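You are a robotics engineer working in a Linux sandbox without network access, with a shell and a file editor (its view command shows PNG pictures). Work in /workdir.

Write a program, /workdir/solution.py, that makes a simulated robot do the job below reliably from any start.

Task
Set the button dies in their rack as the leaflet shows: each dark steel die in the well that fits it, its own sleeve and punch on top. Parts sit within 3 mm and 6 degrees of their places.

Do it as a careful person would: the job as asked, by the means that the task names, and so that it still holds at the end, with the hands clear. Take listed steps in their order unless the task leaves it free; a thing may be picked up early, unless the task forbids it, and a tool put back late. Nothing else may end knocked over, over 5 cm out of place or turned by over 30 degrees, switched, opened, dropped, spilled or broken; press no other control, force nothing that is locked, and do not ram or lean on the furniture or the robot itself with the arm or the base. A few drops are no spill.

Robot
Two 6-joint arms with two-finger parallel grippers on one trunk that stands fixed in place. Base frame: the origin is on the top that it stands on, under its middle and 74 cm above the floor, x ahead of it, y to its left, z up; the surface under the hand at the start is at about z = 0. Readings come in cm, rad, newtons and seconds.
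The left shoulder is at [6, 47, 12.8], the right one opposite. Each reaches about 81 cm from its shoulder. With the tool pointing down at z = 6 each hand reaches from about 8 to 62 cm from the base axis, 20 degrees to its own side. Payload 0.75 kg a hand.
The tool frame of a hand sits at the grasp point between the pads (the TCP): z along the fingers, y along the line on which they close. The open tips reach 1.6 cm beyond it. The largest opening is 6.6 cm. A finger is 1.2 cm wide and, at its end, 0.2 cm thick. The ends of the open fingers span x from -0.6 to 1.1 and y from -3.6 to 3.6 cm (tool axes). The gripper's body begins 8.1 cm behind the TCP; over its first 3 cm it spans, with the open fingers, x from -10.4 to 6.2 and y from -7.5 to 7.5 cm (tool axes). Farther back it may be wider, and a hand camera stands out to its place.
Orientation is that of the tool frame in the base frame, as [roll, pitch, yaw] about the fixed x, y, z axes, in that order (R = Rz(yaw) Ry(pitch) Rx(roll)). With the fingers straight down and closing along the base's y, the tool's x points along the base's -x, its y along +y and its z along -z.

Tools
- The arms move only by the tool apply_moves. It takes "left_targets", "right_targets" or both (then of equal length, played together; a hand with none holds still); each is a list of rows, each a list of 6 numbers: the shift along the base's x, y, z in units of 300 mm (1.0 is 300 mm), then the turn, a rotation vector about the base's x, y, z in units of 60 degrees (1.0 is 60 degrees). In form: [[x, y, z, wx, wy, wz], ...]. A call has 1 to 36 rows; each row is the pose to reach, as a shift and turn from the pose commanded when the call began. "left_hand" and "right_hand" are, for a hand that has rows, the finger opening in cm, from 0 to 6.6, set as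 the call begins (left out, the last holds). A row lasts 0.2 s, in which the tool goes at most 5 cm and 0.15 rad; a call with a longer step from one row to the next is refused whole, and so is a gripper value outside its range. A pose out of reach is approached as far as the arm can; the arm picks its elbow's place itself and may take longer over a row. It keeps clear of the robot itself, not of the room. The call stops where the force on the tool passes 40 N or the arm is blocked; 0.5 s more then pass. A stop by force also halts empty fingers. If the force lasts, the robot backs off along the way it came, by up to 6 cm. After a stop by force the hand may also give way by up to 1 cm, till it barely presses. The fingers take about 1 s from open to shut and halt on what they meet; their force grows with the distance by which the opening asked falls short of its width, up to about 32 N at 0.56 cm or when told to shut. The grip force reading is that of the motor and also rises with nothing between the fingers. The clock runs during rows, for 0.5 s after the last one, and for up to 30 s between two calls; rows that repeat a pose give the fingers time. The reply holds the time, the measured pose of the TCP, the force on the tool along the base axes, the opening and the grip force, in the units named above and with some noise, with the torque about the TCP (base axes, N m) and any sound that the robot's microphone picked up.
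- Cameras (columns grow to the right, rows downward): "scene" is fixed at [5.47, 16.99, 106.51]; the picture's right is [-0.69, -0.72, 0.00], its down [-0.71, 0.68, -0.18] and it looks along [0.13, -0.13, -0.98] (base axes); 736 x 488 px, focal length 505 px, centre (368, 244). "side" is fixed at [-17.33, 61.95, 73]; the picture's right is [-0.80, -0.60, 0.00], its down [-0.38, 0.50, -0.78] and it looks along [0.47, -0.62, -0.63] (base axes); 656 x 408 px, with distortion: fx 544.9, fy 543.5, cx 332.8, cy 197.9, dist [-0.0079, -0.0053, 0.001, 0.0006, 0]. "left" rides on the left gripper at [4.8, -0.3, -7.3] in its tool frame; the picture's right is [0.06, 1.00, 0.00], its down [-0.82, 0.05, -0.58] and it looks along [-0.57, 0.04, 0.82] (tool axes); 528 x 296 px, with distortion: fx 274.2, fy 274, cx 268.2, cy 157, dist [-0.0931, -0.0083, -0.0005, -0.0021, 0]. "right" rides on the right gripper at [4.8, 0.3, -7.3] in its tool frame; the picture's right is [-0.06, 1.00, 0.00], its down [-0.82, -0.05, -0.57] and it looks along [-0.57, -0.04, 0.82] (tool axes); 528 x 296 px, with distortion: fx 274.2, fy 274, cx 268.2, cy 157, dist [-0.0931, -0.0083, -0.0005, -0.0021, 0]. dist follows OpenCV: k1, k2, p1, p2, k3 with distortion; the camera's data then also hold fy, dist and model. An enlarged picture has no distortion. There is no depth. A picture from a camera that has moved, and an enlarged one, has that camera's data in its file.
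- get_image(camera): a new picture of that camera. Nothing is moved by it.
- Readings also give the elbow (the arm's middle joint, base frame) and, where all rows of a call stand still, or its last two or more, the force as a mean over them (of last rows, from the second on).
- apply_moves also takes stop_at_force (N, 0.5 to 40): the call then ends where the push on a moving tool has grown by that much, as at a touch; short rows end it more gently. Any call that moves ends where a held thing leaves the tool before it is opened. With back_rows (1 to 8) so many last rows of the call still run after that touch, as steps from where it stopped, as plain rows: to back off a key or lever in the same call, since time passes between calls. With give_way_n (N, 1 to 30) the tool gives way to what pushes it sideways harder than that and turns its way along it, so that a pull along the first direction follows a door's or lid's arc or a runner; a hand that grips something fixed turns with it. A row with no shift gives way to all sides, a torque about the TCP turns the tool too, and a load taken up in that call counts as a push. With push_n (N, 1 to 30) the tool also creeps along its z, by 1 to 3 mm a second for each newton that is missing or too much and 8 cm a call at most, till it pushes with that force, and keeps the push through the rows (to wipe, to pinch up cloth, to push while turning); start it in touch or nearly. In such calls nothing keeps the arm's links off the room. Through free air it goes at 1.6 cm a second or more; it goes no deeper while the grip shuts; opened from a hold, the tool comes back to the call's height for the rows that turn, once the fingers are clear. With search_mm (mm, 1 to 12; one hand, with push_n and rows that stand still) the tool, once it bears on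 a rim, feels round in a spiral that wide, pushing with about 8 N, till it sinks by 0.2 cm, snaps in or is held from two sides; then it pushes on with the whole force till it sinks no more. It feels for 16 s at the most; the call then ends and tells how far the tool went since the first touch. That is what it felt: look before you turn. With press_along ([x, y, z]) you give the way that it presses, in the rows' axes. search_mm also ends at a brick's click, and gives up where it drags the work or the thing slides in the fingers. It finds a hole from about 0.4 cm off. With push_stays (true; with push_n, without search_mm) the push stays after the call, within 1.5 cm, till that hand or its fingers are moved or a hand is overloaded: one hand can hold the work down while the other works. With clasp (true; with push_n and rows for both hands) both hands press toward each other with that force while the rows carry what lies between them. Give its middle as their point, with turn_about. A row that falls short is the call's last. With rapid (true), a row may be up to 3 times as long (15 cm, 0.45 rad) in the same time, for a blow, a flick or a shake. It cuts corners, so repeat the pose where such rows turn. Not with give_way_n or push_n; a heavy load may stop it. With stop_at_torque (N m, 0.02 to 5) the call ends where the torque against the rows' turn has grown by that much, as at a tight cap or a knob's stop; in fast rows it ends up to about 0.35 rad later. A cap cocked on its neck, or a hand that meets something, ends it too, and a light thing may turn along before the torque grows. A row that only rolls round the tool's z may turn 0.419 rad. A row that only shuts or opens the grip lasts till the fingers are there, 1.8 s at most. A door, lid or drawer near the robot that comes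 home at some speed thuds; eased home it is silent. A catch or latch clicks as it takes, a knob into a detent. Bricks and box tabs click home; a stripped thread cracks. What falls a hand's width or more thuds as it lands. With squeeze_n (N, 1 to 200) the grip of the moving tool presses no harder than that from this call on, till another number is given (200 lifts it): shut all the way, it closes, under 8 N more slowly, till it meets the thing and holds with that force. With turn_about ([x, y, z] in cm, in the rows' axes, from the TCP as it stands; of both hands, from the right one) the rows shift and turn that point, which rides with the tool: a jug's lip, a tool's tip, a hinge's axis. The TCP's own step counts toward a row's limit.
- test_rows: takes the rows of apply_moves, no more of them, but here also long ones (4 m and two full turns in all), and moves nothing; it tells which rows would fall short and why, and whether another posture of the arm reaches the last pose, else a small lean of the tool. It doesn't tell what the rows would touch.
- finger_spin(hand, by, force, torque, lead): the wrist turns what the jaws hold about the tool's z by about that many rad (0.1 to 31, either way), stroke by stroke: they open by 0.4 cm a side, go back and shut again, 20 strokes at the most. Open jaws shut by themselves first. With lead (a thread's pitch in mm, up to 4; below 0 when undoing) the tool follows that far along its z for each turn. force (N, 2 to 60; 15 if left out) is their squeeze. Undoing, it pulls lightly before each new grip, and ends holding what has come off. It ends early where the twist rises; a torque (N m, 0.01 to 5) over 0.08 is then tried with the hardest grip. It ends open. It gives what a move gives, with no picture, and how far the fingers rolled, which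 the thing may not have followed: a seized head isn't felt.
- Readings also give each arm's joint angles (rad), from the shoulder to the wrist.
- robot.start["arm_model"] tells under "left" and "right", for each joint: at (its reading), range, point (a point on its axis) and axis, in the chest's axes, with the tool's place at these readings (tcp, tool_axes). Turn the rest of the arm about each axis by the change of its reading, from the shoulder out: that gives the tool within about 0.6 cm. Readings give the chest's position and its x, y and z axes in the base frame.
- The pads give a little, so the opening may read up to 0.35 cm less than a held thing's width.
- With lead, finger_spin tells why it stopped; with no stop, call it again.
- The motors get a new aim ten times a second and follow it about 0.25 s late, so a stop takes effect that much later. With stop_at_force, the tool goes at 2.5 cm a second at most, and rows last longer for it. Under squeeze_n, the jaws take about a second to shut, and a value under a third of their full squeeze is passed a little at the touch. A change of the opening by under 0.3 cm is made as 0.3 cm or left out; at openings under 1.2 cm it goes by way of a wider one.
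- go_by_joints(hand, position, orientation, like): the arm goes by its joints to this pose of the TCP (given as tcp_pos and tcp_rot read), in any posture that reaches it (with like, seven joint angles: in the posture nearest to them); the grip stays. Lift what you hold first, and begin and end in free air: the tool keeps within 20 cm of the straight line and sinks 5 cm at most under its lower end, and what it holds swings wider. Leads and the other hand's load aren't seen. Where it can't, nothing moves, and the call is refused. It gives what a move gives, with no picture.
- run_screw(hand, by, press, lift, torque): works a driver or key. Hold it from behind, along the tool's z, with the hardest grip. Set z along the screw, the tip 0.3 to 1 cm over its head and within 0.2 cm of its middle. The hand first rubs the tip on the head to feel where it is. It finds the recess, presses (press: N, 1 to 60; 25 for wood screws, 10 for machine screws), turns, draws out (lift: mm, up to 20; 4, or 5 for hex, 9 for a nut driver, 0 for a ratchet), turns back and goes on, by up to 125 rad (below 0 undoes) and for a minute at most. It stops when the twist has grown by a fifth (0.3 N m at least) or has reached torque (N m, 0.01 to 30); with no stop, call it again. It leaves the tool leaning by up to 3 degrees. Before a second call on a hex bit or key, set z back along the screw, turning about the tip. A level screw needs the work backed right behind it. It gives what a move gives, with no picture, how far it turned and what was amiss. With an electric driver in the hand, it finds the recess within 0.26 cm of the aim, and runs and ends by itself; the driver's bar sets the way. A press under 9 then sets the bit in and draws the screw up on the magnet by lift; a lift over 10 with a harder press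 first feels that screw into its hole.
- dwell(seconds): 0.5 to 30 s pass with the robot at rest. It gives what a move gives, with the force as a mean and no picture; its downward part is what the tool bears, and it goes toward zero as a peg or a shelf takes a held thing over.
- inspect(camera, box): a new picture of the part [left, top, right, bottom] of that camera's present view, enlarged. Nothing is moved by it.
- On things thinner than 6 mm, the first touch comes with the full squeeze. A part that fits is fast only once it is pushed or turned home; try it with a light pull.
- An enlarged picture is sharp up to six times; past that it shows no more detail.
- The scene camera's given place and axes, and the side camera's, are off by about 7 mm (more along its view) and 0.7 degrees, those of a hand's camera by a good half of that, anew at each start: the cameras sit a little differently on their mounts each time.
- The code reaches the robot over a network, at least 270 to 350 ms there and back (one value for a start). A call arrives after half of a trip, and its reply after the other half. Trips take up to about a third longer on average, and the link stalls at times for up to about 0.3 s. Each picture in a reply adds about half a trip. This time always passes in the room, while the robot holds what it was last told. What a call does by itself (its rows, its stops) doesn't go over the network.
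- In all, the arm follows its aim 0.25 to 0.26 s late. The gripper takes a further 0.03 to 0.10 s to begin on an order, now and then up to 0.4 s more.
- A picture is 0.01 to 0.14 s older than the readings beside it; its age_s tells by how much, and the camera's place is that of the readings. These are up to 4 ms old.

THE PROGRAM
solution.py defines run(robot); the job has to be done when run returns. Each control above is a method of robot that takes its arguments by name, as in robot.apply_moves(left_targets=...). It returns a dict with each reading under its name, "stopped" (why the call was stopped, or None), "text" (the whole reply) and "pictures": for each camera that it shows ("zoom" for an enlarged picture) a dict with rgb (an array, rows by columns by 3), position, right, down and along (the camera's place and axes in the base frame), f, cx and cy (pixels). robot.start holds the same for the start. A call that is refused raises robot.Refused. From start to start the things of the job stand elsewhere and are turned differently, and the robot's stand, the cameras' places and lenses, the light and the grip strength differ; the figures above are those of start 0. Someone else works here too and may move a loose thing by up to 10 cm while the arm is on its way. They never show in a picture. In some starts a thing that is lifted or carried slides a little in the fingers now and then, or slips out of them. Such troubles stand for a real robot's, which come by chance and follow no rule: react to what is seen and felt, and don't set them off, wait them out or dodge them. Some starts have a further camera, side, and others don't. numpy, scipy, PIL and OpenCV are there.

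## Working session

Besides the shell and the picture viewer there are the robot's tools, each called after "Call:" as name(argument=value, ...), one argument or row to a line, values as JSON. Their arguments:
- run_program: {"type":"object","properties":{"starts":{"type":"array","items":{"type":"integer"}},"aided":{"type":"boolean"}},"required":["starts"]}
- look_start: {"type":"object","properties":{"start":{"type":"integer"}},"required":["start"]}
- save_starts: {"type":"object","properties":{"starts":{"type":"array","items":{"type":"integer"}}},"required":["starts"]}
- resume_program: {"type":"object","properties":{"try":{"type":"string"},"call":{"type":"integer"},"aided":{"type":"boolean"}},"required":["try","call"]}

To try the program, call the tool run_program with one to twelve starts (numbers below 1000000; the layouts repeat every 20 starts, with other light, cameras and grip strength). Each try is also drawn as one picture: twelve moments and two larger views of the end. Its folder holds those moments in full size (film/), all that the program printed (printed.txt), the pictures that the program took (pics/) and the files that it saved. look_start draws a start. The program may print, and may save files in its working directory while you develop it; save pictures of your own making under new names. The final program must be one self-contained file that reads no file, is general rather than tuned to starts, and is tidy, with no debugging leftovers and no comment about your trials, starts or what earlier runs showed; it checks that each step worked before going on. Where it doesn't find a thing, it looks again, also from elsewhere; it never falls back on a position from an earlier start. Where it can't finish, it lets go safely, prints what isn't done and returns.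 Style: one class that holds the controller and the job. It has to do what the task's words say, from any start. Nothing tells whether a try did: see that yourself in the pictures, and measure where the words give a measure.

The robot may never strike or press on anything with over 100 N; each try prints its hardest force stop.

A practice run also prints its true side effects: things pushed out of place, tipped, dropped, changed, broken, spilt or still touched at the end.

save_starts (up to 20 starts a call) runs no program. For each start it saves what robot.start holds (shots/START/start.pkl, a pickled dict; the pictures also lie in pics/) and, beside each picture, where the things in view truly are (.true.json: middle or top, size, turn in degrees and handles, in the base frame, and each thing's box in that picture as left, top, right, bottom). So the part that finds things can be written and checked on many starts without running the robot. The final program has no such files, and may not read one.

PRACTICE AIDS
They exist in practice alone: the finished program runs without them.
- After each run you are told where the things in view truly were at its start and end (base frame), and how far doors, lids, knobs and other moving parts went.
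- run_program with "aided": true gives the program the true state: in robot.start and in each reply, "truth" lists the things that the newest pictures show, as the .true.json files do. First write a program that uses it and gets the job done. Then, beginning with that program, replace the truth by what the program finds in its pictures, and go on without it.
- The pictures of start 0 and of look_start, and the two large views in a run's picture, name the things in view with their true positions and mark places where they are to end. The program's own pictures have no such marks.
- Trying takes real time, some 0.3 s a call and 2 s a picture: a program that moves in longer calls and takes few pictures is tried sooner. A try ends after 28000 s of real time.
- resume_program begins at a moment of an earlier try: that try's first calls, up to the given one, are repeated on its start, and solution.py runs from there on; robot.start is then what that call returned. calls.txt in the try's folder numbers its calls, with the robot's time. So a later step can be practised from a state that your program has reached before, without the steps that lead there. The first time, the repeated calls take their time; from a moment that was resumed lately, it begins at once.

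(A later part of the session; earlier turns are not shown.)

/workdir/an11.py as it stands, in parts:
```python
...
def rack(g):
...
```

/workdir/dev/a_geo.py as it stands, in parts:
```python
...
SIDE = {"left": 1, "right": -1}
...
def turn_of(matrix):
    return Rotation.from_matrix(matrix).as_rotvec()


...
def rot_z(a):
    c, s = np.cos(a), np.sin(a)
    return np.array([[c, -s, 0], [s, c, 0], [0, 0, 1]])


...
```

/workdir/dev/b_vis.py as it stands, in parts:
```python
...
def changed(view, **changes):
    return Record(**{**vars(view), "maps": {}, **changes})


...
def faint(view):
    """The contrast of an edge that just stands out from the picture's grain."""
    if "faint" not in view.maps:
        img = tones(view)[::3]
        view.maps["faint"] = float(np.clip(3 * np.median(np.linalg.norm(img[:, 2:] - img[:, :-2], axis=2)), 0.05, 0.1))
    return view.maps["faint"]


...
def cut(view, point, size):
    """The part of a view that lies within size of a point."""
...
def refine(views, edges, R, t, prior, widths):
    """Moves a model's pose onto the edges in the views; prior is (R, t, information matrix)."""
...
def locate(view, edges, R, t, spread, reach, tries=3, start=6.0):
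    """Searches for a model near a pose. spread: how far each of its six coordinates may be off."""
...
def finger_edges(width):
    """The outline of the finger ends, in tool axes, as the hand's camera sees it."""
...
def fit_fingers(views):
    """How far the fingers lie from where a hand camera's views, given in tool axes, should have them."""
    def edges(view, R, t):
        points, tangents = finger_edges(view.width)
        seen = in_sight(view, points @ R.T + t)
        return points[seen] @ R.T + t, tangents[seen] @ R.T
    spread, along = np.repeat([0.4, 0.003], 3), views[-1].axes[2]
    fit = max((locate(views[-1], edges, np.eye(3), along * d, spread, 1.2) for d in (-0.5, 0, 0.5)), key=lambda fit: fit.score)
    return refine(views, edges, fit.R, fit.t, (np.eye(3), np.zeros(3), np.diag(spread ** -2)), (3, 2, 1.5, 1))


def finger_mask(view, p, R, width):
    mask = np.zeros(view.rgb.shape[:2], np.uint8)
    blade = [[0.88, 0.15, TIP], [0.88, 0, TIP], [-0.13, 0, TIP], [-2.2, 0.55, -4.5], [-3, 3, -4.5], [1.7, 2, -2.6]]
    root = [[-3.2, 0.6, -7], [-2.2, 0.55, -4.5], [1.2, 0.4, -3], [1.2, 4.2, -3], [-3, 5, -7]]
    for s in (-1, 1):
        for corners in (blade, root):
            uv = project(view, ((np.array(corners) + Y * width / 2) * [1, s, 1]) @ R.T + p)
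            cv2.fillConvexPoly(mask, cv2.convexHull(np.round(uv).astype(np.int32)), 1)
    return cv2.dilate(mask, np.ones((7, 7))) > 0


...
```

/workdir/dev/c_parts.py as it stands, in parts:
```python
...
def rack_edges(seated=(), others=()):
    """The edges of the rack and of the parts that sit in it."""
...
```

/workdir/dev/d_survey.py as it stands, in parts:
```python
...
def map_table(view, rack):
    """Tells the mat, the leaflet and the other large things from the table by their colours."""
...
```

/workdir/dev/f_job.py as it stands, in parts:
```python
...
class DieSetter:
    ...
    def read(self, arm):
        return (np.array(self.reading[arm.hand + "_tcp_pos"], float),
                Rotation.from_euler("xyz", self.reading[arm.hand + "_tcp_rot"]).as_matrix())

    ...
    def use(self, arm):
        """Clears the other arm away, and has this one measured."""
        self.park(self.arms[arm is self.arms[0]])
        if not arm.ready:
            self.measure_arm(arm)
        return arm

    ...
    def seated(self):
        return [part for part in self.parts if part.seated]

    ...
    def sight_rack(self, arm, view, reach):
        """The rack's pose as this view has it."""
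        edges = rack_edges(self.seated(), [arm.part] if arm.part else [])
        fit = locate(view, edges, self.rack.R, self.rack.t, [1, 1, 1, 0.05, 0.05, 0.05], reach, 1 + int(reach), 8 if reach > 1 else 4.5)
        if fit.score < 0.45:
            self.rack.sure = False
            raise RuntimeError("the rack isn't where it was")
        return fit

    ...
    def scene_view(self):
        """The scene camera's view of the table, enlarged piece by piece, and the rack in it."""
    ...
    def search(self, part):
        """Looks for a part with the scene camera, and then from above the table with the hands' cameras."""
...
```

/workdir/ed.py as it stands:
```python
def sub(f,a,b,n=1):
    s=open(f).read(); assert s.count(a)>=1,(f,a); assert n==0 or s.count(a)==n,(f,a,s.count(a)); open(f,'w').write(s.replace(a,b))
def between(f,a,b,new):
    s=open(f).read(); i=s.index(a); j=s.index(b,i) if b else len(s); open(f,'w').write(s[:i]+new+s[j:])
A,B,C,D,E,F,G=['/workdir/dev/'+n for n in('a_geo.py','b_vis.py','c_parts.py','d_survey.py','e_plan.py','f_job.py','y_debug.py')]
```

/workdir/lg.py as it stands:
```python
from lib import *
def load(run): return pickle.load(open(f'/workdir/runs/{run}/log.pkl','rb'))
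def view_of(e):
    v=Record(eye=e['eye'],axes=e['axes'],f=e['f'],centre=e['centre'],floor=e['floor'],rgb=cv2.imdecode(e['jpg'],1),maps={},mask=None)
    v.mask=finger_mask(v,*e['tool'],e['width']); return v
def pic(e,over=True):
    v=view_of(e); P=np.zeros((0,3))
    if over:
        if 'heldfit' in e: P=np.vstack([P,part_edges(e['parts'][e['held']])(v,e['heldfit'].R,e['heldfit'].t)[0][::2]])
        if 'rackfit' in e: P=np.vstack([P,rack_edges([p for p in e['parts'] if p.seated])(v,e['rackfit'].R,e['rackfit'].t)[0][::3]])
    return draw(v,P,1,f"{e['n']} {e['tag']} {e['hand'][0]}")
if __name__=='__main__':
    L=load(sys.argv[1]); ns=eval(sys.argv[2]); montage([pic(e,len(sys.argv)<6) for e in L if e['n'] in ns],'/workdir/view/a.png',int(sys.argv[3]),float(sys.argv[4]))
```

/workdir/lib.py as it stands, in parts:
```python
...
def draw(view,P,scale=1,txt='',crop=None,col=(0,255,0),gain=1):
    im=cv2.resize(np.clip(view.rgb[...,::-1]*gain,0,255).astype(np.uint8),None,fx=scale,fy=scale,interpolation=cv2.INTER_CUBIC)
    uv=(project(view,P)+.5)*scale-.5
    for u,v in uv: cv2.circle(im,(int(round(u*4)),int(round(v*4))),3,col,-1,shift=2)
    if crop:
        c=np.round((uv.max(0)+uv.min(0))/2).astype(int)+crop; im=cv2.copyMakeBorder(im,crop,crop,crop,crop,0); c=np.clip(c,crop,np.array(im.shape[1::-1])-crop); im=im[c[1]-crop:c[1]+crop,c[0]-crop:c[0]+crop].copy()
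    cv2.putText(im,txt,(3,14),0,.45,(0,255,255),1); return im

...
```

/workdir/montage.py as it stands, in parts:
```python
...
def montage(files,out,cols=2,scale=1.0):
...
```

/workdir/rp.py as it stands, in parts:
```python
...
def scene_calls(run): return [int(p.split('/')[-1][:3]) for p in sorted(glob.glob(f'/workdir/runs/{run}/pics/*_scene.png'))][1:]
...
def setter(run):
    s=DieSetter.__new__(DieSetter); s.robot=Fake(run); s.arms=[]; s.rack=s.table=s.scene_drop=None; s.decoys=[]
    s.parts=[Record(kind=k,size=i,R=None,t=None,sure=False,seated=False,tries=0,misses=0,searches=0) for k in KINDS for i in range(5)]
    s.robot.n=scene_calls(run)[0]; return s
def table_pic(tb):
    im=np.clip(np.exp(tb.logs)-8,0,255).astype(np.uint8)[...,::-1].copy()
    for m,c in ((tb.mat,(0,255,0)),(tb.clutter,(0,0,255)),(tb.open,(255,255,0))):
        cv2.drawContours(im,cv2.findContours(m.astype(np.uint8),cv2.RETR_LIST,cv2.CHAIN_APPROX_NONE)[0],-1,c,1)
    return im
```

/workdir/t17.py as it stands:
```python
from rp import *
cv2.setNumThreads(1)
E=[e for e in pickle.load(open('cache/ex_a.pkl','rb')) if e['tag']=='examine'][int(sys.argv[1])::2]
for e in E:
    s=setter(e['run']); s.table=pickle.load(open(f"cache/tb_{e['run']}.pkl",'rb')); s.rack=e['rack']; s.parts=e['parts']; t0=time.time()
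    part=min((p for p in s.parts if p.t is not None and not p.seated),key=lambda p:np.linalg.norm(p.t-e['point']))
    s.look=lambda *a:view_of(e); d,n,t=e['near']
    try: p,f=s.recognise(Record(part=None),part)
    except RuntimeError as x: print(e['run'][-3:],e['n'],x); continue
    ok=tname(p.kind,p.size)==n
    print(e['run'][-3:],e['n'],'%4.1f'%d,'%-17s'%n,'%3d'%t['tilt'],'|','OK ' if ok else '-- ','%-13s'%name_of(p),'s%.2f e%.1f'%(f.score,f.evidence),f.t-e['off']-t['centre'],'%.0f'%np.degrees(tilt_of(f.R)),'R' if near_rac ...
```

View /workdir/view/a.png

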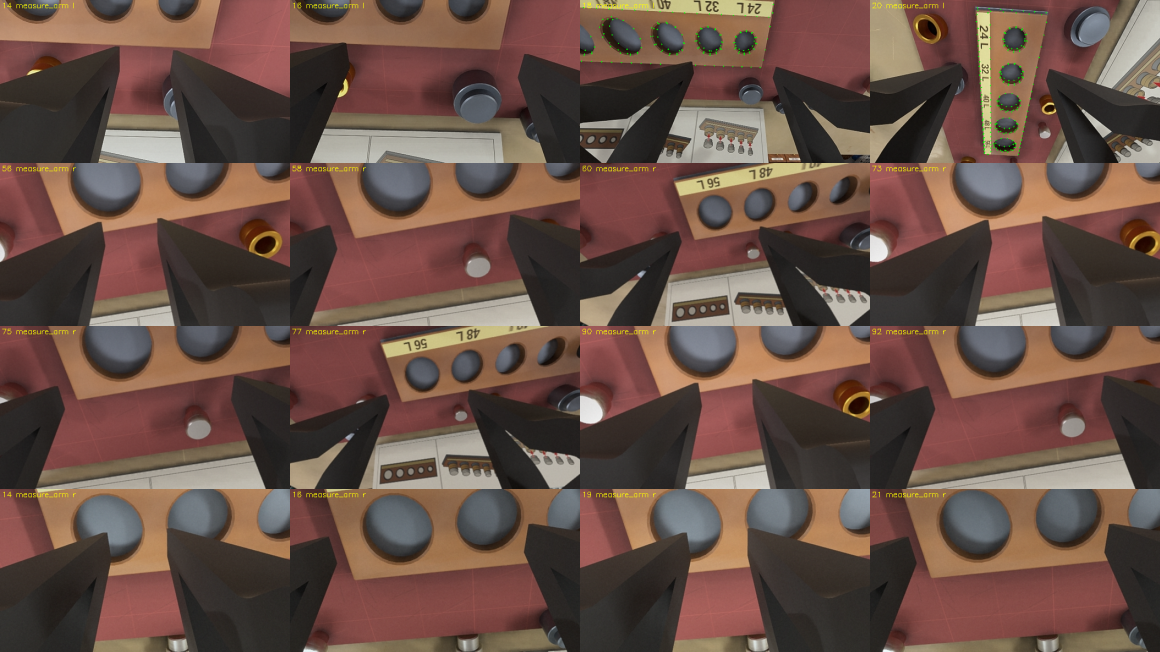

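```bash
cd /workdir; cat > t23.py <<'EOF'
from rp import *
cv2.setNumThreads(1)
ims=[]
for run in sorted(p.split('/')[-1] for p in glob.glob('runs/01[78]_*')):
    L=load(run); M=[e for e in L if e['tag']=='measure_arm']
    for hand in SIDE:
        m=[e for e in M if e['hand']==hand][:3]
        if len(m)<2: continue
        views=[]
        for e in m[:2]:
            v=view_of(e); p,R=e['tool']; views.append(changed(v,eye=(v.eye-p)@R,axes=v.axes@R,mask=None,width=e['width']))
        f=fit_fingers(views); print(run[-3:],hand[0],'s%.2f'%f.score,f.t,np.degrees(turn_of(f.R)),'%.3f'%faint(views[0]),end=' | ' if hand=='left' else '\n')
        if f.score<.66:
            for v in views: ims.append(draw(v,finger_edges(v.width)[0]@f.R.T+f.t,1,run[-3:]+hand))
montage(ims[:12],'view/a.png',2,1.2)
EOF
python3 t23.py; grep -h "correct" runs/01[78]_start*/trace.txt | awk '$4=="l"||$4=="r"' | python3 -c "
import sys,re,numpy as np
np.set_printoptions(precision=1,suppress=True)
A=[]
for l in sys.stdin:
    v=[np.array(x.split(),float) for x in re.findall(r'\[([^\]]*)\]',l)]
    if np.abs(v[1]).max()>3.5: print(l.strip()[:150])
"
```

```text
100 l s0.91 [-0.25 -0.2   0.88] [ 0.11  0.02 -0.17] 0.059 | 100 r s0.89 [-0.13  0.27  0.27] [-0.08  0.01 -0.04] 0.054
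101 l s0.94 [-0.51  0.11  0.5 ] [ 0.2  -0.03 -0.11] 0.050 | 101 r s0.95 [-0.49  0.33  0.29] [ 0.13 -0.   -0.2 ] 0.060
102 l s0.96 [-0.34  0.15  0.15] [-0.03 -0.01 -0.01] 0.072 | 102 r s0.93 [ 0.1  -0.01  0.02] [-0.18 -0.01  0.05] 0.088
103 l s0.90 [-0.96  0.26  0.48] [-0.21  0.04  0.2 ] 0.084 | 103 r s0.93 [-0.87  0.22  0.65] [-0.18 -0.01  0.25] 0.050
104 l s0.90 [-0.09 -0.02  0.23] [ 0.08 -0.06  0.05] 0.050 | 104 r s0.94 [-0.28 -0.42 -0.15] [ 0.08  0.02 -0.19] 0.070
105 l s0.87 [ 0.38  0.12 -0.4 ] [ 0.32 -0.01 -0.27] 0.100 | 105 r s0.94 [-0.15  0.34 -0.32] [-0.01 -0.03  0.06] 0.050
106 l s0.89 [ 0.32  0.23 -0.6 ] [0.03 0.   0.07] 0.085 | 106 r s0.91 [-0.9   0.19  0.58] [-0.11 -0.01  0.  ] 0.063
107 l s0.86 [-0.45 -0.4   0.24] [-0.2   0.01  0.48] 0.079 | 107 r s0.93 [-0.19  0.66  0.52] [-0.08  0.01  0.08] 0.069
108 l s0.92 [-0.29  0.24  0.29] [-0.12 -0.04  0.25] 0.094 | 108 r s0.91 [-0.03 -0.13  0.21] [-0.   -0.01  0.16] 0.074
109 l s0.95 [-0.15  0.17  0.74] [-0.12  0.02  0.1 ] 0.063 | 109 r s0.90 [ 0.25  0.33 -0.56] [ 0.18 -0.   -0.24] 0.080
111 l s0.87 [-0.3  -0.4   0.62] [-0.12  0.    0.39] 0.064 | 111 r s0.89 [-0.49  0.48 -0.02] [-0.09 -0.01 -0.07] 0.096
112 l s0.85 [0.11 0.41 0.38] [0.09 0.05 0.07] 0.100 | 112 r s0.89 [-0.37  0.11  0.37] [-0.14 -0.05  0.06] 0.093
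113 l s0.92 [ 0.05 -0.02  0.08] [ 0.17  0.01 -0.22] 0.086 | 113 r s0.39 [ 0.66  0.   -0.24] [-0.18  0.01  0.2 ] 0.064
114 l s0.95 [-0.48 -0.3   0.32] [ 0.04  0.01 -0.01] 0.074 | 114 r s0.93 [ 0.76  0.34 -0.41] [-0.09  0.04  0.02] 0.070
115 l s0.96 [-0.07 -0.12 -0.05] [ 0.07  0.   -0.09] 0.056 | 115 r s0.91 [ 0.37 -0.1  -0.37] [ 0.1   0.   -0.02] 0.061
116 l s0.92 [-0.26  0.32  0.52] [ 0.1  -0.06 -0.2 ] 0.050 | 116 r s0.94 [ 0.38  0.03 -0.14] [-0.07  0.02 -0.08] 0.050
117 l s0.92 [ 0.3  -0.22  0.13] [-0.07 -0.05  0.2 ] 0.100 | 117 r s0.91 [ 0.53 -0.23 -0.45] [-0.13  0.04  0.14] 0.053
118 l s0.93 [ 0.24 -0.01  0.06] [ 0.   -0.    0.16] 0.050 | 118 r s0.91 [ 0.09 -0.5  -0.27] [ 0.18 -0.07 -0.09] 0.056
119 l s0.92 [-0.25  0.11  0.28] [-0.15  0.02  0.31] 0.050 | 119 r s0.94 [-0.13  0.19 -0.49] [-0.1  -0.04  0.03] 0.070
121 l s0.94 [-0.   -0.08 -0.45] [-0.01 -0.    0.08] 0.050 | 121 r s0.93 [-0.18 -0.42  0.39] [-0.04  0.05  0.06] 0.085
123 l s0.91 [ 0.03 -0.16  0.4 ] [-0.11 -0.01  0.11] 0.100 | 123 r s0.94 [-0.22  0.03 -0.19] [-0.05  0.01 -0.1 ] 0.050
126 l s0.89 [-0.03  0.27 -0.73] [0.02 0.03 0.23] 0.100 | 126 r s0.93 [ 0.07 -0.03 -0.29] [-0.11 -0.04  0.12] 0.060
128 l s0.95 [-0.12  0.19  0.25] [-0.02 -0.04  0.  ] 0.050 | 128 r s0.93 [-0.09 -0.03 -0.16] [-0.03 -0.04  0.06] 0.081
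130 l s0.88 [ 0.03 -0.62  0.12] [-0.06  0.03  0.32] 0.050 | 130 r s0.89 [-0.35  0.09 -0.  ] [-0.01 -0.    0.05] 0.100
93  175.5   correct r s0.74 [ 0.38 -2.07 -0.24] [-2.36  1.35  3.71] [-0.17  0.12  0.05  0.1  -2.59  3.15] [-1.58  1.  ]
19   49.9   correct l s0.86 [-0.87 -0.37 -0.15] [ 1.41 -2.07 -5.85] [-0.92  0.08  0.1   2.37 -0.38  3.88] [0.18 0.76]
103  189.2   correct r s0.75 [ 0.92 -1.07 -0.67] [-2.97 -2.97 -4.62] [ 0.53 -0.17 -0.21  3.49 -0.75 -4.55] [ 1.47 -0.52]
18   53.3   correct l s0.84 [-0.88  0.26  0.51] [-1.65  5.23 -1.86] [ 0.05  0.19  0.13 -4.66 -1.39  2.61] [-1.76 -0.93]
68  118.9   correct r s0.81 [ 0.48 -1.18  0.23] [ 0.24 -1.45  3.92] [-0.26  0.15  0.13  1.01  0.72  3.04] [-0.54  1.38]
245  489.2   correct l s0.81 [ 0.14 -1.1   0.06] [-1.49  4.12  1.75] [ 0.43 -0.15 -0.1  -3.78 -0.62 -0.86] [-1.36  0.59]
121  272.4   correct r s0.80 [-2.98  0.23 -0.16] [-1.07 -0.36  6.97] [-1.31  0.05  0.    0.82 -0.62  4.98] [ 0.98 -0.3 ]
792 1286.7   correct r s0.60 [-1.56 -0.91 -0.54] [-3.86  0.35  5.27] [-0.83  0.09  0.03  1.86 -3.05  3.57] [ 0.03 -0.66]
102  224.7   correct r s0.77 [-1.07 -1.51 -0.1 ] [-2.16  2.57  3.74] [-0.39  0.19  0.11 -0.92 -3.08  3.24] [-0.89  0.53]
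```

View /workdir/view/a.png

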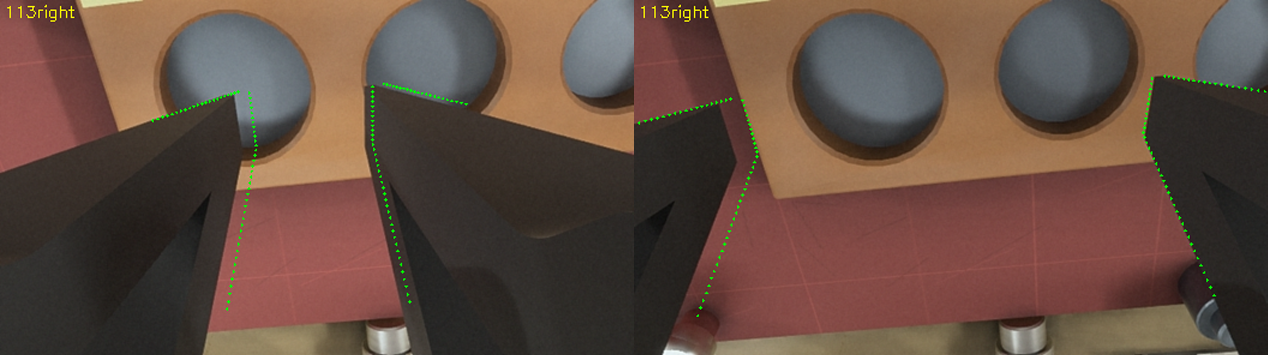

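```bash
cd /workdir; python3 - <<'EOF'
from ed import *
between(B,"    spread, along = np.repeat([0.4","def finger_mask",'''    prior = (np.eye(3), np.zeros(3), np.diag(np.repeat([0.4, 0.003], 3) ** -2))
    guesses = [locate(view, edges, np.eye(3), view.axes[2] * d, prior[2], 1.2) for view in views for d in np.arange(-1.5, 1.6, 0.3)]
    return max((refine(views, edges, fit.R, fit.t, prior, (4.5, 3, 2, 1.5, 1)) for fit in guesses), key=lambda fit: fit.score)


''')
between(F,"        edges = rack_edges(self.seated(), [arm.part]","        if fit.score < 0.45:",'''        edges, spread = rack_edges(self.seated(), [arm.part] if arm.part else []), [1, 1, 1, 0.05, 0.05, 0.05]
        fit = locate(view, edges, self.rack.R, self.rack.t, spread, reach, 1 + int(reach), 8 if reach > 1 else 4.5)
        if fit.score < (0.6 if arm.ready else 0.75):
            fits = [locate(view, edges, rot_z(yaw) @ self.rack.R, self.rack.t + Z * rise, spread, reach + 1.5, 3, 8)
                    for yaw, rise in product((-0.16, -0.08, 0, 0.08, 0.16), (-0.8, 0, 0.8))]
            fit = max(fit, *fits, key=lambda fit: fit.score)
''')
sub('t17.py',"Record(part=None)","Record(part=None,ready=True)")
EOF
python3 t23.py | awk '{print}' | grep -E "^(113|103|106|130)"; python3 - <<'EOF'
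from rp import *
L=load('018_start118')
for e in [e for e in L if e['n'] in (60,77,94,111,792,794)]:
    s=setter('018_start118'); s.rack=e['rack']; s.parts=e['parts']; t0=time.time(); f=s.sight_rack(Record(part=None,ready=False),view_of(e),4); print(e['n'],'%.2f'%f.score,f.t-s.rack.t,np.degrees(turn_of(f.R@s.rack.R.T)),'%.0fs'%(time.time()-t0))
sc=[]
for run in sorted(p.split('/')[-1] for p in glob.glob('runs/018_*')):
    sc+=[(e['rackfit'].score,e['tag']) for e in load(run) if 'rackfit' in e]
for t in set(t for _,t in sc): print(t,np.percentile([s for s,u in sc if u==t],[0,1,5,50]))
s=setter('018_start118'); view,s.rack=s.scene_view(); s.table=map_table(view,s.rack); im=table_pic(s.table)
s.robot.n=scene_calls('018_start118')[1]; view,s.rack=s.scene_view(); c=cut(view,s.rack.t+Y*9,9); 
montage([im,c.rgb[...,::-1].copy()],'view/a.png',2,1.2)
EOF
```

```text
103 l s0.90 [-0.96  0.26  0.48] [-0.21  0.04  0.2 ] 0.084 | 103 r s0.93 [-0.87  0.22  0.65] [-0.18 -0.01  0.25] 0.050
106 l s0.89 [ 0.32  0.23 -0.6 ] [0.03 0.   0.07] 0.085 | 106 r s0.91 [-0.9   0.19  0.58] [-0.11 -0.01  0.  ] 0.063
113 l s0.92 [ 0.05 -0.02  0.08] [ 0.17  0.01 -0.22] 0.086 | 113 r s0.90 [ 0.81 -0.15 -0.77] [-0.04  0.05 -0.18] 0.064
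130 l s0.88 [ 0.03 -0.62  0.12] [-0.06  0.03  0.32] 0.050 | 130 r s0.90 [-0.35  0.09 -0.  ] [-0.   -0.    0.05] 0.100
60 0.79 [-1.61 -0.99 -0.38] [-2.76  0.68  5.9 ] 1s
77 0.78 [-1.57 -0.97 -0.4 ] [-2.68  0.65  5.93] 1s
94 0.80 [-1.62 -1.   -0.4 ] [-2.64  0.83  5.98] 1s
111 0.80 [-1.61 -0.97 -0.37] [-2.67  0.88  5.97] 1s
792 0.79 [-1.62 -0.94 -0.31] [-2.48  1.16  5.74] 1s
794 0.70 [-0.24 -0.16  0.07] [0.64 0.95 1.17] 2s
measure_arm [0.6  0.65 0.7  0.77]
recognise [0.66 0.67 0.68 0.72]
sight_seat [0.64 0.67 0.7  0.79]
check_seat [0.57 0.58 0.6  0.71]Traceback (most recent call last):
  File "/workdir/t23.py", line 15, in <module>
    montage(ims[:12],'view/a.png',2,1.2)
    ~~~~~~~^^^^^^^^^^^^^^^^^^^^^^^^^^^^^
  File "/workdir/montage.py", line 7, in montage
    H=max(i.shape[0] for i in ims);W=max(i.shape[1] for i in ims)
ValueError: max() iterable argument is empty
```

View /workdir/view/a.png

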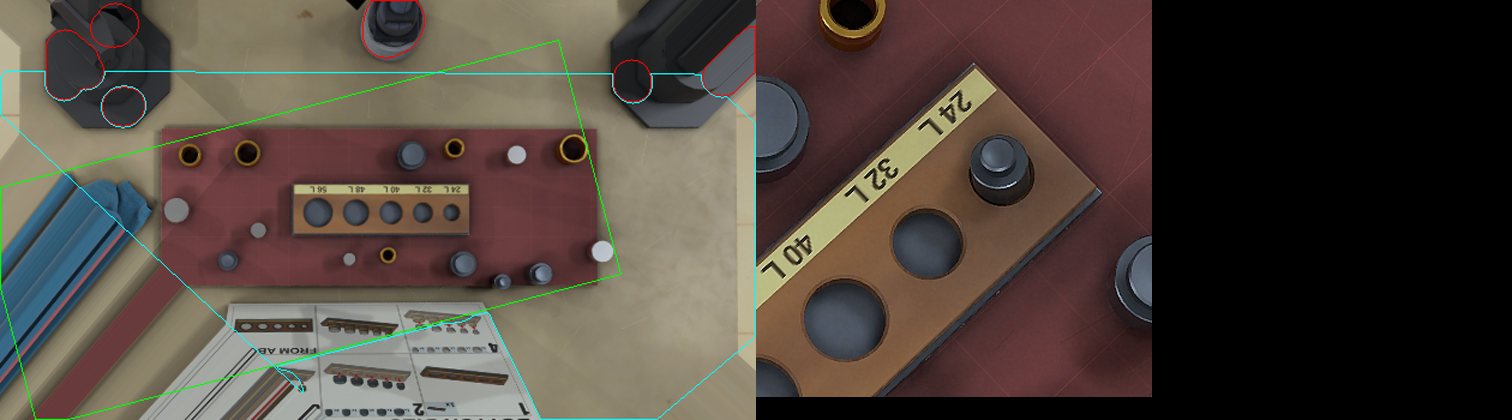

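```bash
cd /workdir; grep -E "INJECT|!!|recognise|note.*(die|punch)|survey|STEP (large die|giant punch)" runs/018_start115/trace.txt | grep -v SEATED | cut -c1-175 | sed -n 1,200p | awk 'NR>=6' | head -75
```

```text
  70  171.7 STEP large die 1 [26.44 29.01  2.76] 0 true[27.7 29.6  2.9]/0 real 388
  76  183.8 STEP large die 2 [26.44 29.01  2.76] 0 true[27.7 29.6  6.9]/0 real 401
  77  187.8   INJECT large die [-0.19 -2.13  6.68]
  82  196.3   !! RuntimeError('it slipped out of the fingers') true[35.6  3.7  4.4]/103
  82  196.3 STEP large die 3 None None true[35.6  3.7  4.4]/103 real 414
  96  204.2   survey True [33.84  7.46  3.4 ] missing [] seated 2
  96  204.2 STEP large die 4 [34.83  3.75  5.51] 88 true[35.6  3.7  4.4]/103 real 484
  99  248.1   recognise giant punch s0.58 e5.4 [34.57  3.32  4.36] 0 true[ 50.1 -25.2   2. ]/79
  99  248.1   note giant punch s0.58 [34.57  3.32  4.36] 0   true[ 50.1 -25.2   2. ]/79
  99  248.1 STEP large die 5 [ 49.1  -25.7    2.11] 80 true[35.6  3.7  4.4]/103 real 562
 112  295.0   recognise large die s0.50 e4.3 [ 48.38 -25.67   3.15] 101 true[35.6  3.7  4.4]/103
 112  295.0   note large die s0.50 [ 48.38 -25.67   3.15] 101   true[35.6  3.7  4.4]/103
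 112  295.0 STEP large die 6 [ 48.38 -25.67   3.15] 101 true[35.6  3.7  4.4]/103 real 612
 114  306.6 STEP large die 7 [ 48.38 -25.67   3.15] 101 true[35.6  3.7  4.4]/103 real 621
 116  312.9   recognise large die s0.54 e4.9 [ 45.52 -26.27   3.37] 103 true[35.6  3.7  4.4]/103
 116  312.9   note large die s0.54 [ 45.52 -26.27   3.37] 103   true[35.6  3.7  4.4]/103
 116  312.9 STEP large die 8 [ 45.52 -26.27   3.37] 103 true[35.6  3.7  4.4]/103 real 646
 118  325.1 STEP large die 9 [ 45.52 -26.27   3.37] 103 true[35.6  3.7  4.4]/103 real 655
 120  328.9   recognise small punch s0.62 e4.3 [ 47.57 -25.77   1.33] 83 true[43.2  3.2  2.6]/0
 120  328.9   note small punch s0.62 [ 47.57 -25.77   1.33] 83   true[43.2  3.2  2.6]/0
 120  328.9 STEP large die 10 [41.93  2.73  2.91] 9 true[35.6  3.7  4.4]/103 real 669
 123  345.6   recognise giant die s0.45 e3.1 [39.79  0.08  3.74] 100 true[ 28.1 -13.6   2.9]/0
 126  361.2   recognise small die s0.53 e6.0 [42.61  3.82  1.8 ] 83 true[ 43.6 -14.4   2.9]/0
 126  361.2   !! RuntimeError("it isn't where it was") true[35.6  3.7  4.4]/103
 127  368.5 STEP large die 11 None None true[35.6  3.7  4.4]/103 real 722
 141  375.4   survey True [33.84  7.46  3.4 ] missing ['large die'] seated 2
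 149  439.5 STEP large die 12 [52.63 36.69  2.15] 89 true[35.6  3.7  4.4]/103 real 844
 151  448.8   recognise small die s0.00 e0.0 [52.63 36.69  2.15] 0 true[ 43.6 -14.4   2.9]/0
 153  459.4   recognise small die s0.00 e0.0 [52.63 36.69  2.15] 0 true[ 43.6 -14.4   2.9]/0
 153  459.4   !! RuntimeError("it isn't where it was") true[35.6  3.7  4.4]/103
 153  459.4 STEP large die 13 None None true[35.6  3.7  4.4]/103 real 875
 167  470.6   survey False [33.84  7.46  3.4 ] missing ['large die'] seated 2
 175  511.8 STEP large die 14 [47.13 18.04  2.53] 42 true[35.6  3.7  4.4]/103 real 925
 177  518.1   recognise giant die s0.43 e1.7 [48.09 15.34  4.1 ] 88 true[ 28.1 -13.6   2.9]/0
 179  528.7   recognise large die s0.59 e4.9 [51.42 18.72  2.62] 149 true[35.6  3.7  4.4]/103
 179  528.7   note large die s0.59 [51.42 18.72  2.62] 149   true[35.6  3.7  4.4]/103
 179  528.7 STEP large die 15 [51.42 18.72  2.62] 149 true[35.6  3.7  4.4]/103 real 957
 181  541.2 STEP large die 16 [51.42 18.72  2.62] 149 true[35.6  3.7  4.4]/103 real 966
 184  555.4   recognise large die s0.52 e4.5 [52.95 19.8   1.73] 95 true[35.6  3.7  4.4]/103
 187  570.9   recognise large die s0.54 e8.9 [57.01 17.98  1.07] 0 true[35.6  3.7  4.4]/103
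 187  570.9   !! RuntimeError("it isn't where it was") true[35.6  3.7  4.4]/103
 188  578.0 STEP large die 17 None None true[35.6  3.7  4.4]/103 real 1013
 202  583.9   survey True [33.84  7.46  3.4 ] missing ['large die'] seated 2
 210  645.7 STEP large die 18 [46.9  17.15  2.78] 46 true[35.6  3.7  4.4]/103 real 1126
 212  652.4   recognise large die s0.43 e1.4 [45.44 15.69  3.58] 98 true[35.6  3.7  4.4]/103
 214  663.2   recognise large die s0.46 e2.8 [47.65 13.68  2.16] 62 true[35.6  3.7  4.4]/103
 214  663.2   !! RuntimeError("it isn't where it was") true[35.6  3.7  4.4]/103
 214  663.2 STEP large die 19 None None true[35.6  3.7  4.4]/103 real 1151
 228  675.2   survey True [33.84  7.46  3.4 ] missing ['large die'] seated 2
 239  750.8 STEP large die 20 [ 29.96 -44.56   2.1 ] 64 true[35.6  3.7  4.4]/103 real 1265
 241  757.6   recognise large die s0.48 e5.5 [ 29.87 -45.2    1.64] 82 true[35.6  3.7  4.4]/103
 243  769.2   recognise giant die s0.35 e1.7 [ 29.92 -41.55   2.16] 174 true[ 28.1 -13.6   2.9]/0
 243  769.2   !! RuntimeError("it isn't where it was") true[35.6  3.7  4.4]/103
 243  769.2 STEP large die 21 None None true[35.6  3.7  4.4]/103 real 1292
 257  781.5   survey False [33.84  7.46  3.4 ] missing ['large die'] seated 2
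 274  859.2 STEP large die 22 [ 57.23 -11.28   1.62] 0 true[35.6  3.7  4.4]/103 real 1389
 274  859.2   !! RuntimeError('no hand can get at it') true[35.6  3.7  4.4]/103
 291  897.9   !! RuntimeError('it caught on the rim') true[35.7 -2.1  4.8]/1
 363 1025.2   INJECT giant sleeve [ 0.61 -7.26  7.34]
 368 1033.8   !! RuntimeError('it slipped out of the fingers') true[35.6 -0.7  5.9]/37
 382 1040.6   survey True [33.85  7.45  3.4 ] missing ['large die'] seated 5
 385 1088.0   recognise giant sleeve s0.82 e29.7 [34.48 -1.2   5.88] 37 true[35.6 -0.7  5.9]/37
 477 1291.0 STEP giant punch 1 [34.57  3.32  4.36] 0 true[ 50.1 -25.2   2. ]/79 real 1954
 484 1302.1 STEP giant punch 2 [34.57  3.32  4.36] 0 true[ 50.1 -25.2   2. ]/79 real 1968
 486 1305.3   !! RuntimeError("it doesn't come into line with its seat") true[ 50.1 -25.2   2. ]/79
 486 1305.3 STEP giant punch 3 [34.4  -2.7  11.76] 24 true[ 50.1 -25.2   2. ]/79 real 1973
 497 1328.8 STEP giant punch 4 [24.45  2.04  2.6 ] 0 true[ 50.1 -25.2   2. ]/79 real 2013
 507 1356.7 STEP giant punch 5 [24.45  2.04  2.6 ] 0 true[ 50.1 -25.2   2. ]/79 real 2039
 518 1373.5   !! RuntimeError('it caught on the rim') true[ 50.1 -25.2   2. ]/79
 519 1375.5 STEP giant punch 6 [34.54 -2.69  8.22] 1 true[ 50.1 -25.2   2. ]/79 real 2063
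 529 1388.8   !! RuntimeError('it caught on the rim') true[ 50.1 -25.2   2. ]/79
 530 1390.9 STEP giant punch 7 [34.51 -2.61  8.18] 1 true[ 50.1 -25.2   2. ]/79 real 2083
 540 1405.6   !! RuntimeError('it caught on the rim') true[ 50.1 -25.2   2. ]/79
 541 1407.6 STEP giant punch 8 [34.42 -2.68  8.17] 1 true[ 50.1 -25.2   2. ]/79 real 2103
 548 1419.4 STEP giant punch 9 [ 34.07 -12.35   2.6 ] 0 true[ 50.1 -25.2   2. ]/79 real 2118
```

```bash
cd /workdir; cat > t24.py <<'EOF'
import sys,glob,re
for f in sorted(glob.glob(f'runs/{sys.argv[1]}/trace.txt')):
    L=open(f).read().split('\n'); print(f.split('/')[1][-3:],end=':'); on=None
    for l in L:
        w=l.split()
        if len(w)<3: continue
        tr=re.search(r'true\[(.*)\]/(\d+)',l)
        if 'slipped' in l: on=True; print('\n   slip',w[0],end=' '); first=True
        if on and w[2]=='STEP' and first: print(w[3],w[4],tr and (tr.group(1).split(),tr.group(2)),end=' '); first=False
        if w[2]=='survey' and on: print('S'+('-miss' if "['" in l else ''),end=' ')
        if w[2]=='recognise':
            t=[float(x) for x in re.search(r'\[(.*?)\]',l).group(1).split()]
            if on or cur!=(w[3],w[4]): print('R(%s %s %s%s)'%(w[3][0]+w[4][0],w[5],w[6],'' if cur==(w[3],w[4]) else ' SWAP'),end=' ')
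        if w[2]=='STEP': cur=(w[3],w[4])
        if on and w[2]=='fingers' and w[3]=='0.0': print('G',end=' ')
        if on and w[2]=='!!' and 'slipped' not in l: print('!'+l.split('Error(')[1][1:22],end=' ')
        if on and 'SEATED' in l: print('done',end=' '); on=None
    print()
EOF
python3 t24.py "018_start1[12][1-46-79]" | cut -c1-260;  python3 t24.py "018_start130"| cut -c1-260; python3 t24.py "018_start128"| cut -c1-260; python3 lg.py 018_start115 "[99,112,116,179,184,187]" 3 0.8
```

```text
113:
   slip 108 small die (['38.', '-11.4', '5.1'], '0') S !it isn't where it was S R(sd s0.65 e12.2) G !it caught on the rim' !it caught on the rim' G done 
   slip 198 giant die (['34.1', '-19.1', '5.1'], '0') S !it isn't where it was S R(gd s0.70 e18.2) G done 
   slip 274 large die (['31.5', '-10.8', '5.1'], '0') S !no hand can get at it R(ld s0.67 e17.8) G done R(ts s0.00 e0.0 SWAP) R(ts s0.00 e0.0 SWAP) 
114:
   slip 37 tiny die (['36.', '15.6', '5.1'], '0') S R(td s0.68 e10.1) G done 
   slip 135 giant die (['35.6', '-7.2', '3.9'], '0') S R(gd s0.63 e8.9) done 
   slip 178 small die (['35.9', '10.', '4.3'], '27') S R(sd s0.69 e8.8) G done 
116:
   slip 49 tiny die (['35.7', '10.', '4.3'], '48') S R(td s0.69 e7.0) G 
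   slip 79 tiny die (['35.9', '9.9', '4.3'], '51') S R(td s0.77 e8.7) G G !it caught on the rim' done 
   slip 232 small die (['35.3', '5.1', '4.4'], '54') S R(sd s0.73 e11.4) G G done 
117:
   slip 34 tiny die (['40.', '7.1', '2.9'], '0') S G 
   slip 58 tiny die (['36.7', '8.9', '2.5'], '90') S R(td s0.64 e8.0) G G done 
   slip 123 medium die (['31.1', '2.3', '5.1'], '0') S R(md s0.58 e11.1) G done 
119:
   slip 319 medium punch (['42.8', '18.9', '2.6'], '0') S G done 
   slip 365 small punch (['32.9', '8.1', '4.8'], '0') S R(sp s0.75 e10.1) G done 
   slip 452 giant punch (['35.7', '-7.2', '8.1'], '48') S R(gp s0.50 e4.0) !no hand can get at it R(gp s0.52 e3.5) R(gp s0.64 e7.1) G G done 
121:
   slip 55 medium die (['30.6', '-0.4', '3.9'], '0') S R(md s0.71 e6.2) done 
   slip 233 tiny sleeve (['23.1', '9.7', '2.5'], '90') S R(ts s0.78 e9.9) G G 
   slip 278 tiny sleeve (['36.1', '15.5', '2.4'], '0') S G done 
123:
   slip 62 large die (['40.', '0.9', '2.1'], '90') S R(ld s0.67 e12.3) G G G 
   slip 132 large die (['17.1', '-8.', '3.3'], '90') S R(ld s0.64 e10.3) G G G done 
   slip 247 small die (['16.3', '-9.1', '2.9'], '0') S G done 
   slip 290 medium sleeve (['21.7', '-10.1', '5.1'], '90') S R(ms s0.67 e8.8) G G done 
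126:
   slip 74 tiny die (['29.2', '13.2', '5.1'], '0') S R(td s0.59 e8.8) G done 
   slip 119 medium die (['31.1', '25.3', '3.'], '90') S R(md s0.68 e10.1) G G G !it caught on the rim' done 
   slip 211 large die (['32.8', '11.8', '5.1'], '0') S G done 
130:
   slip 126 small die (['30.3', '4.7', '4.2'], '16') S R(sd s0.70 e6.6) G 
   slip 153 small die (['30.6', '4.7', '3.9'], '0') S R(sd s0.56 e3.5) G done 
   slip 245 large sleeve (['29.7', '-7.9', '5.6'], '45') S R(ls s0.80 e27.1) G done 
128:
   slip 96 large die (['30.6', '4.', '3.9'], '0') S R(ld s0.74 e6.9) done 
   slip 276 large sleeve (['29.3', '-10.5', '2.4'], '0') S G done 
   slip 355 large punch (['30.7', '27.1', '2.6'], '0') S G done 
```

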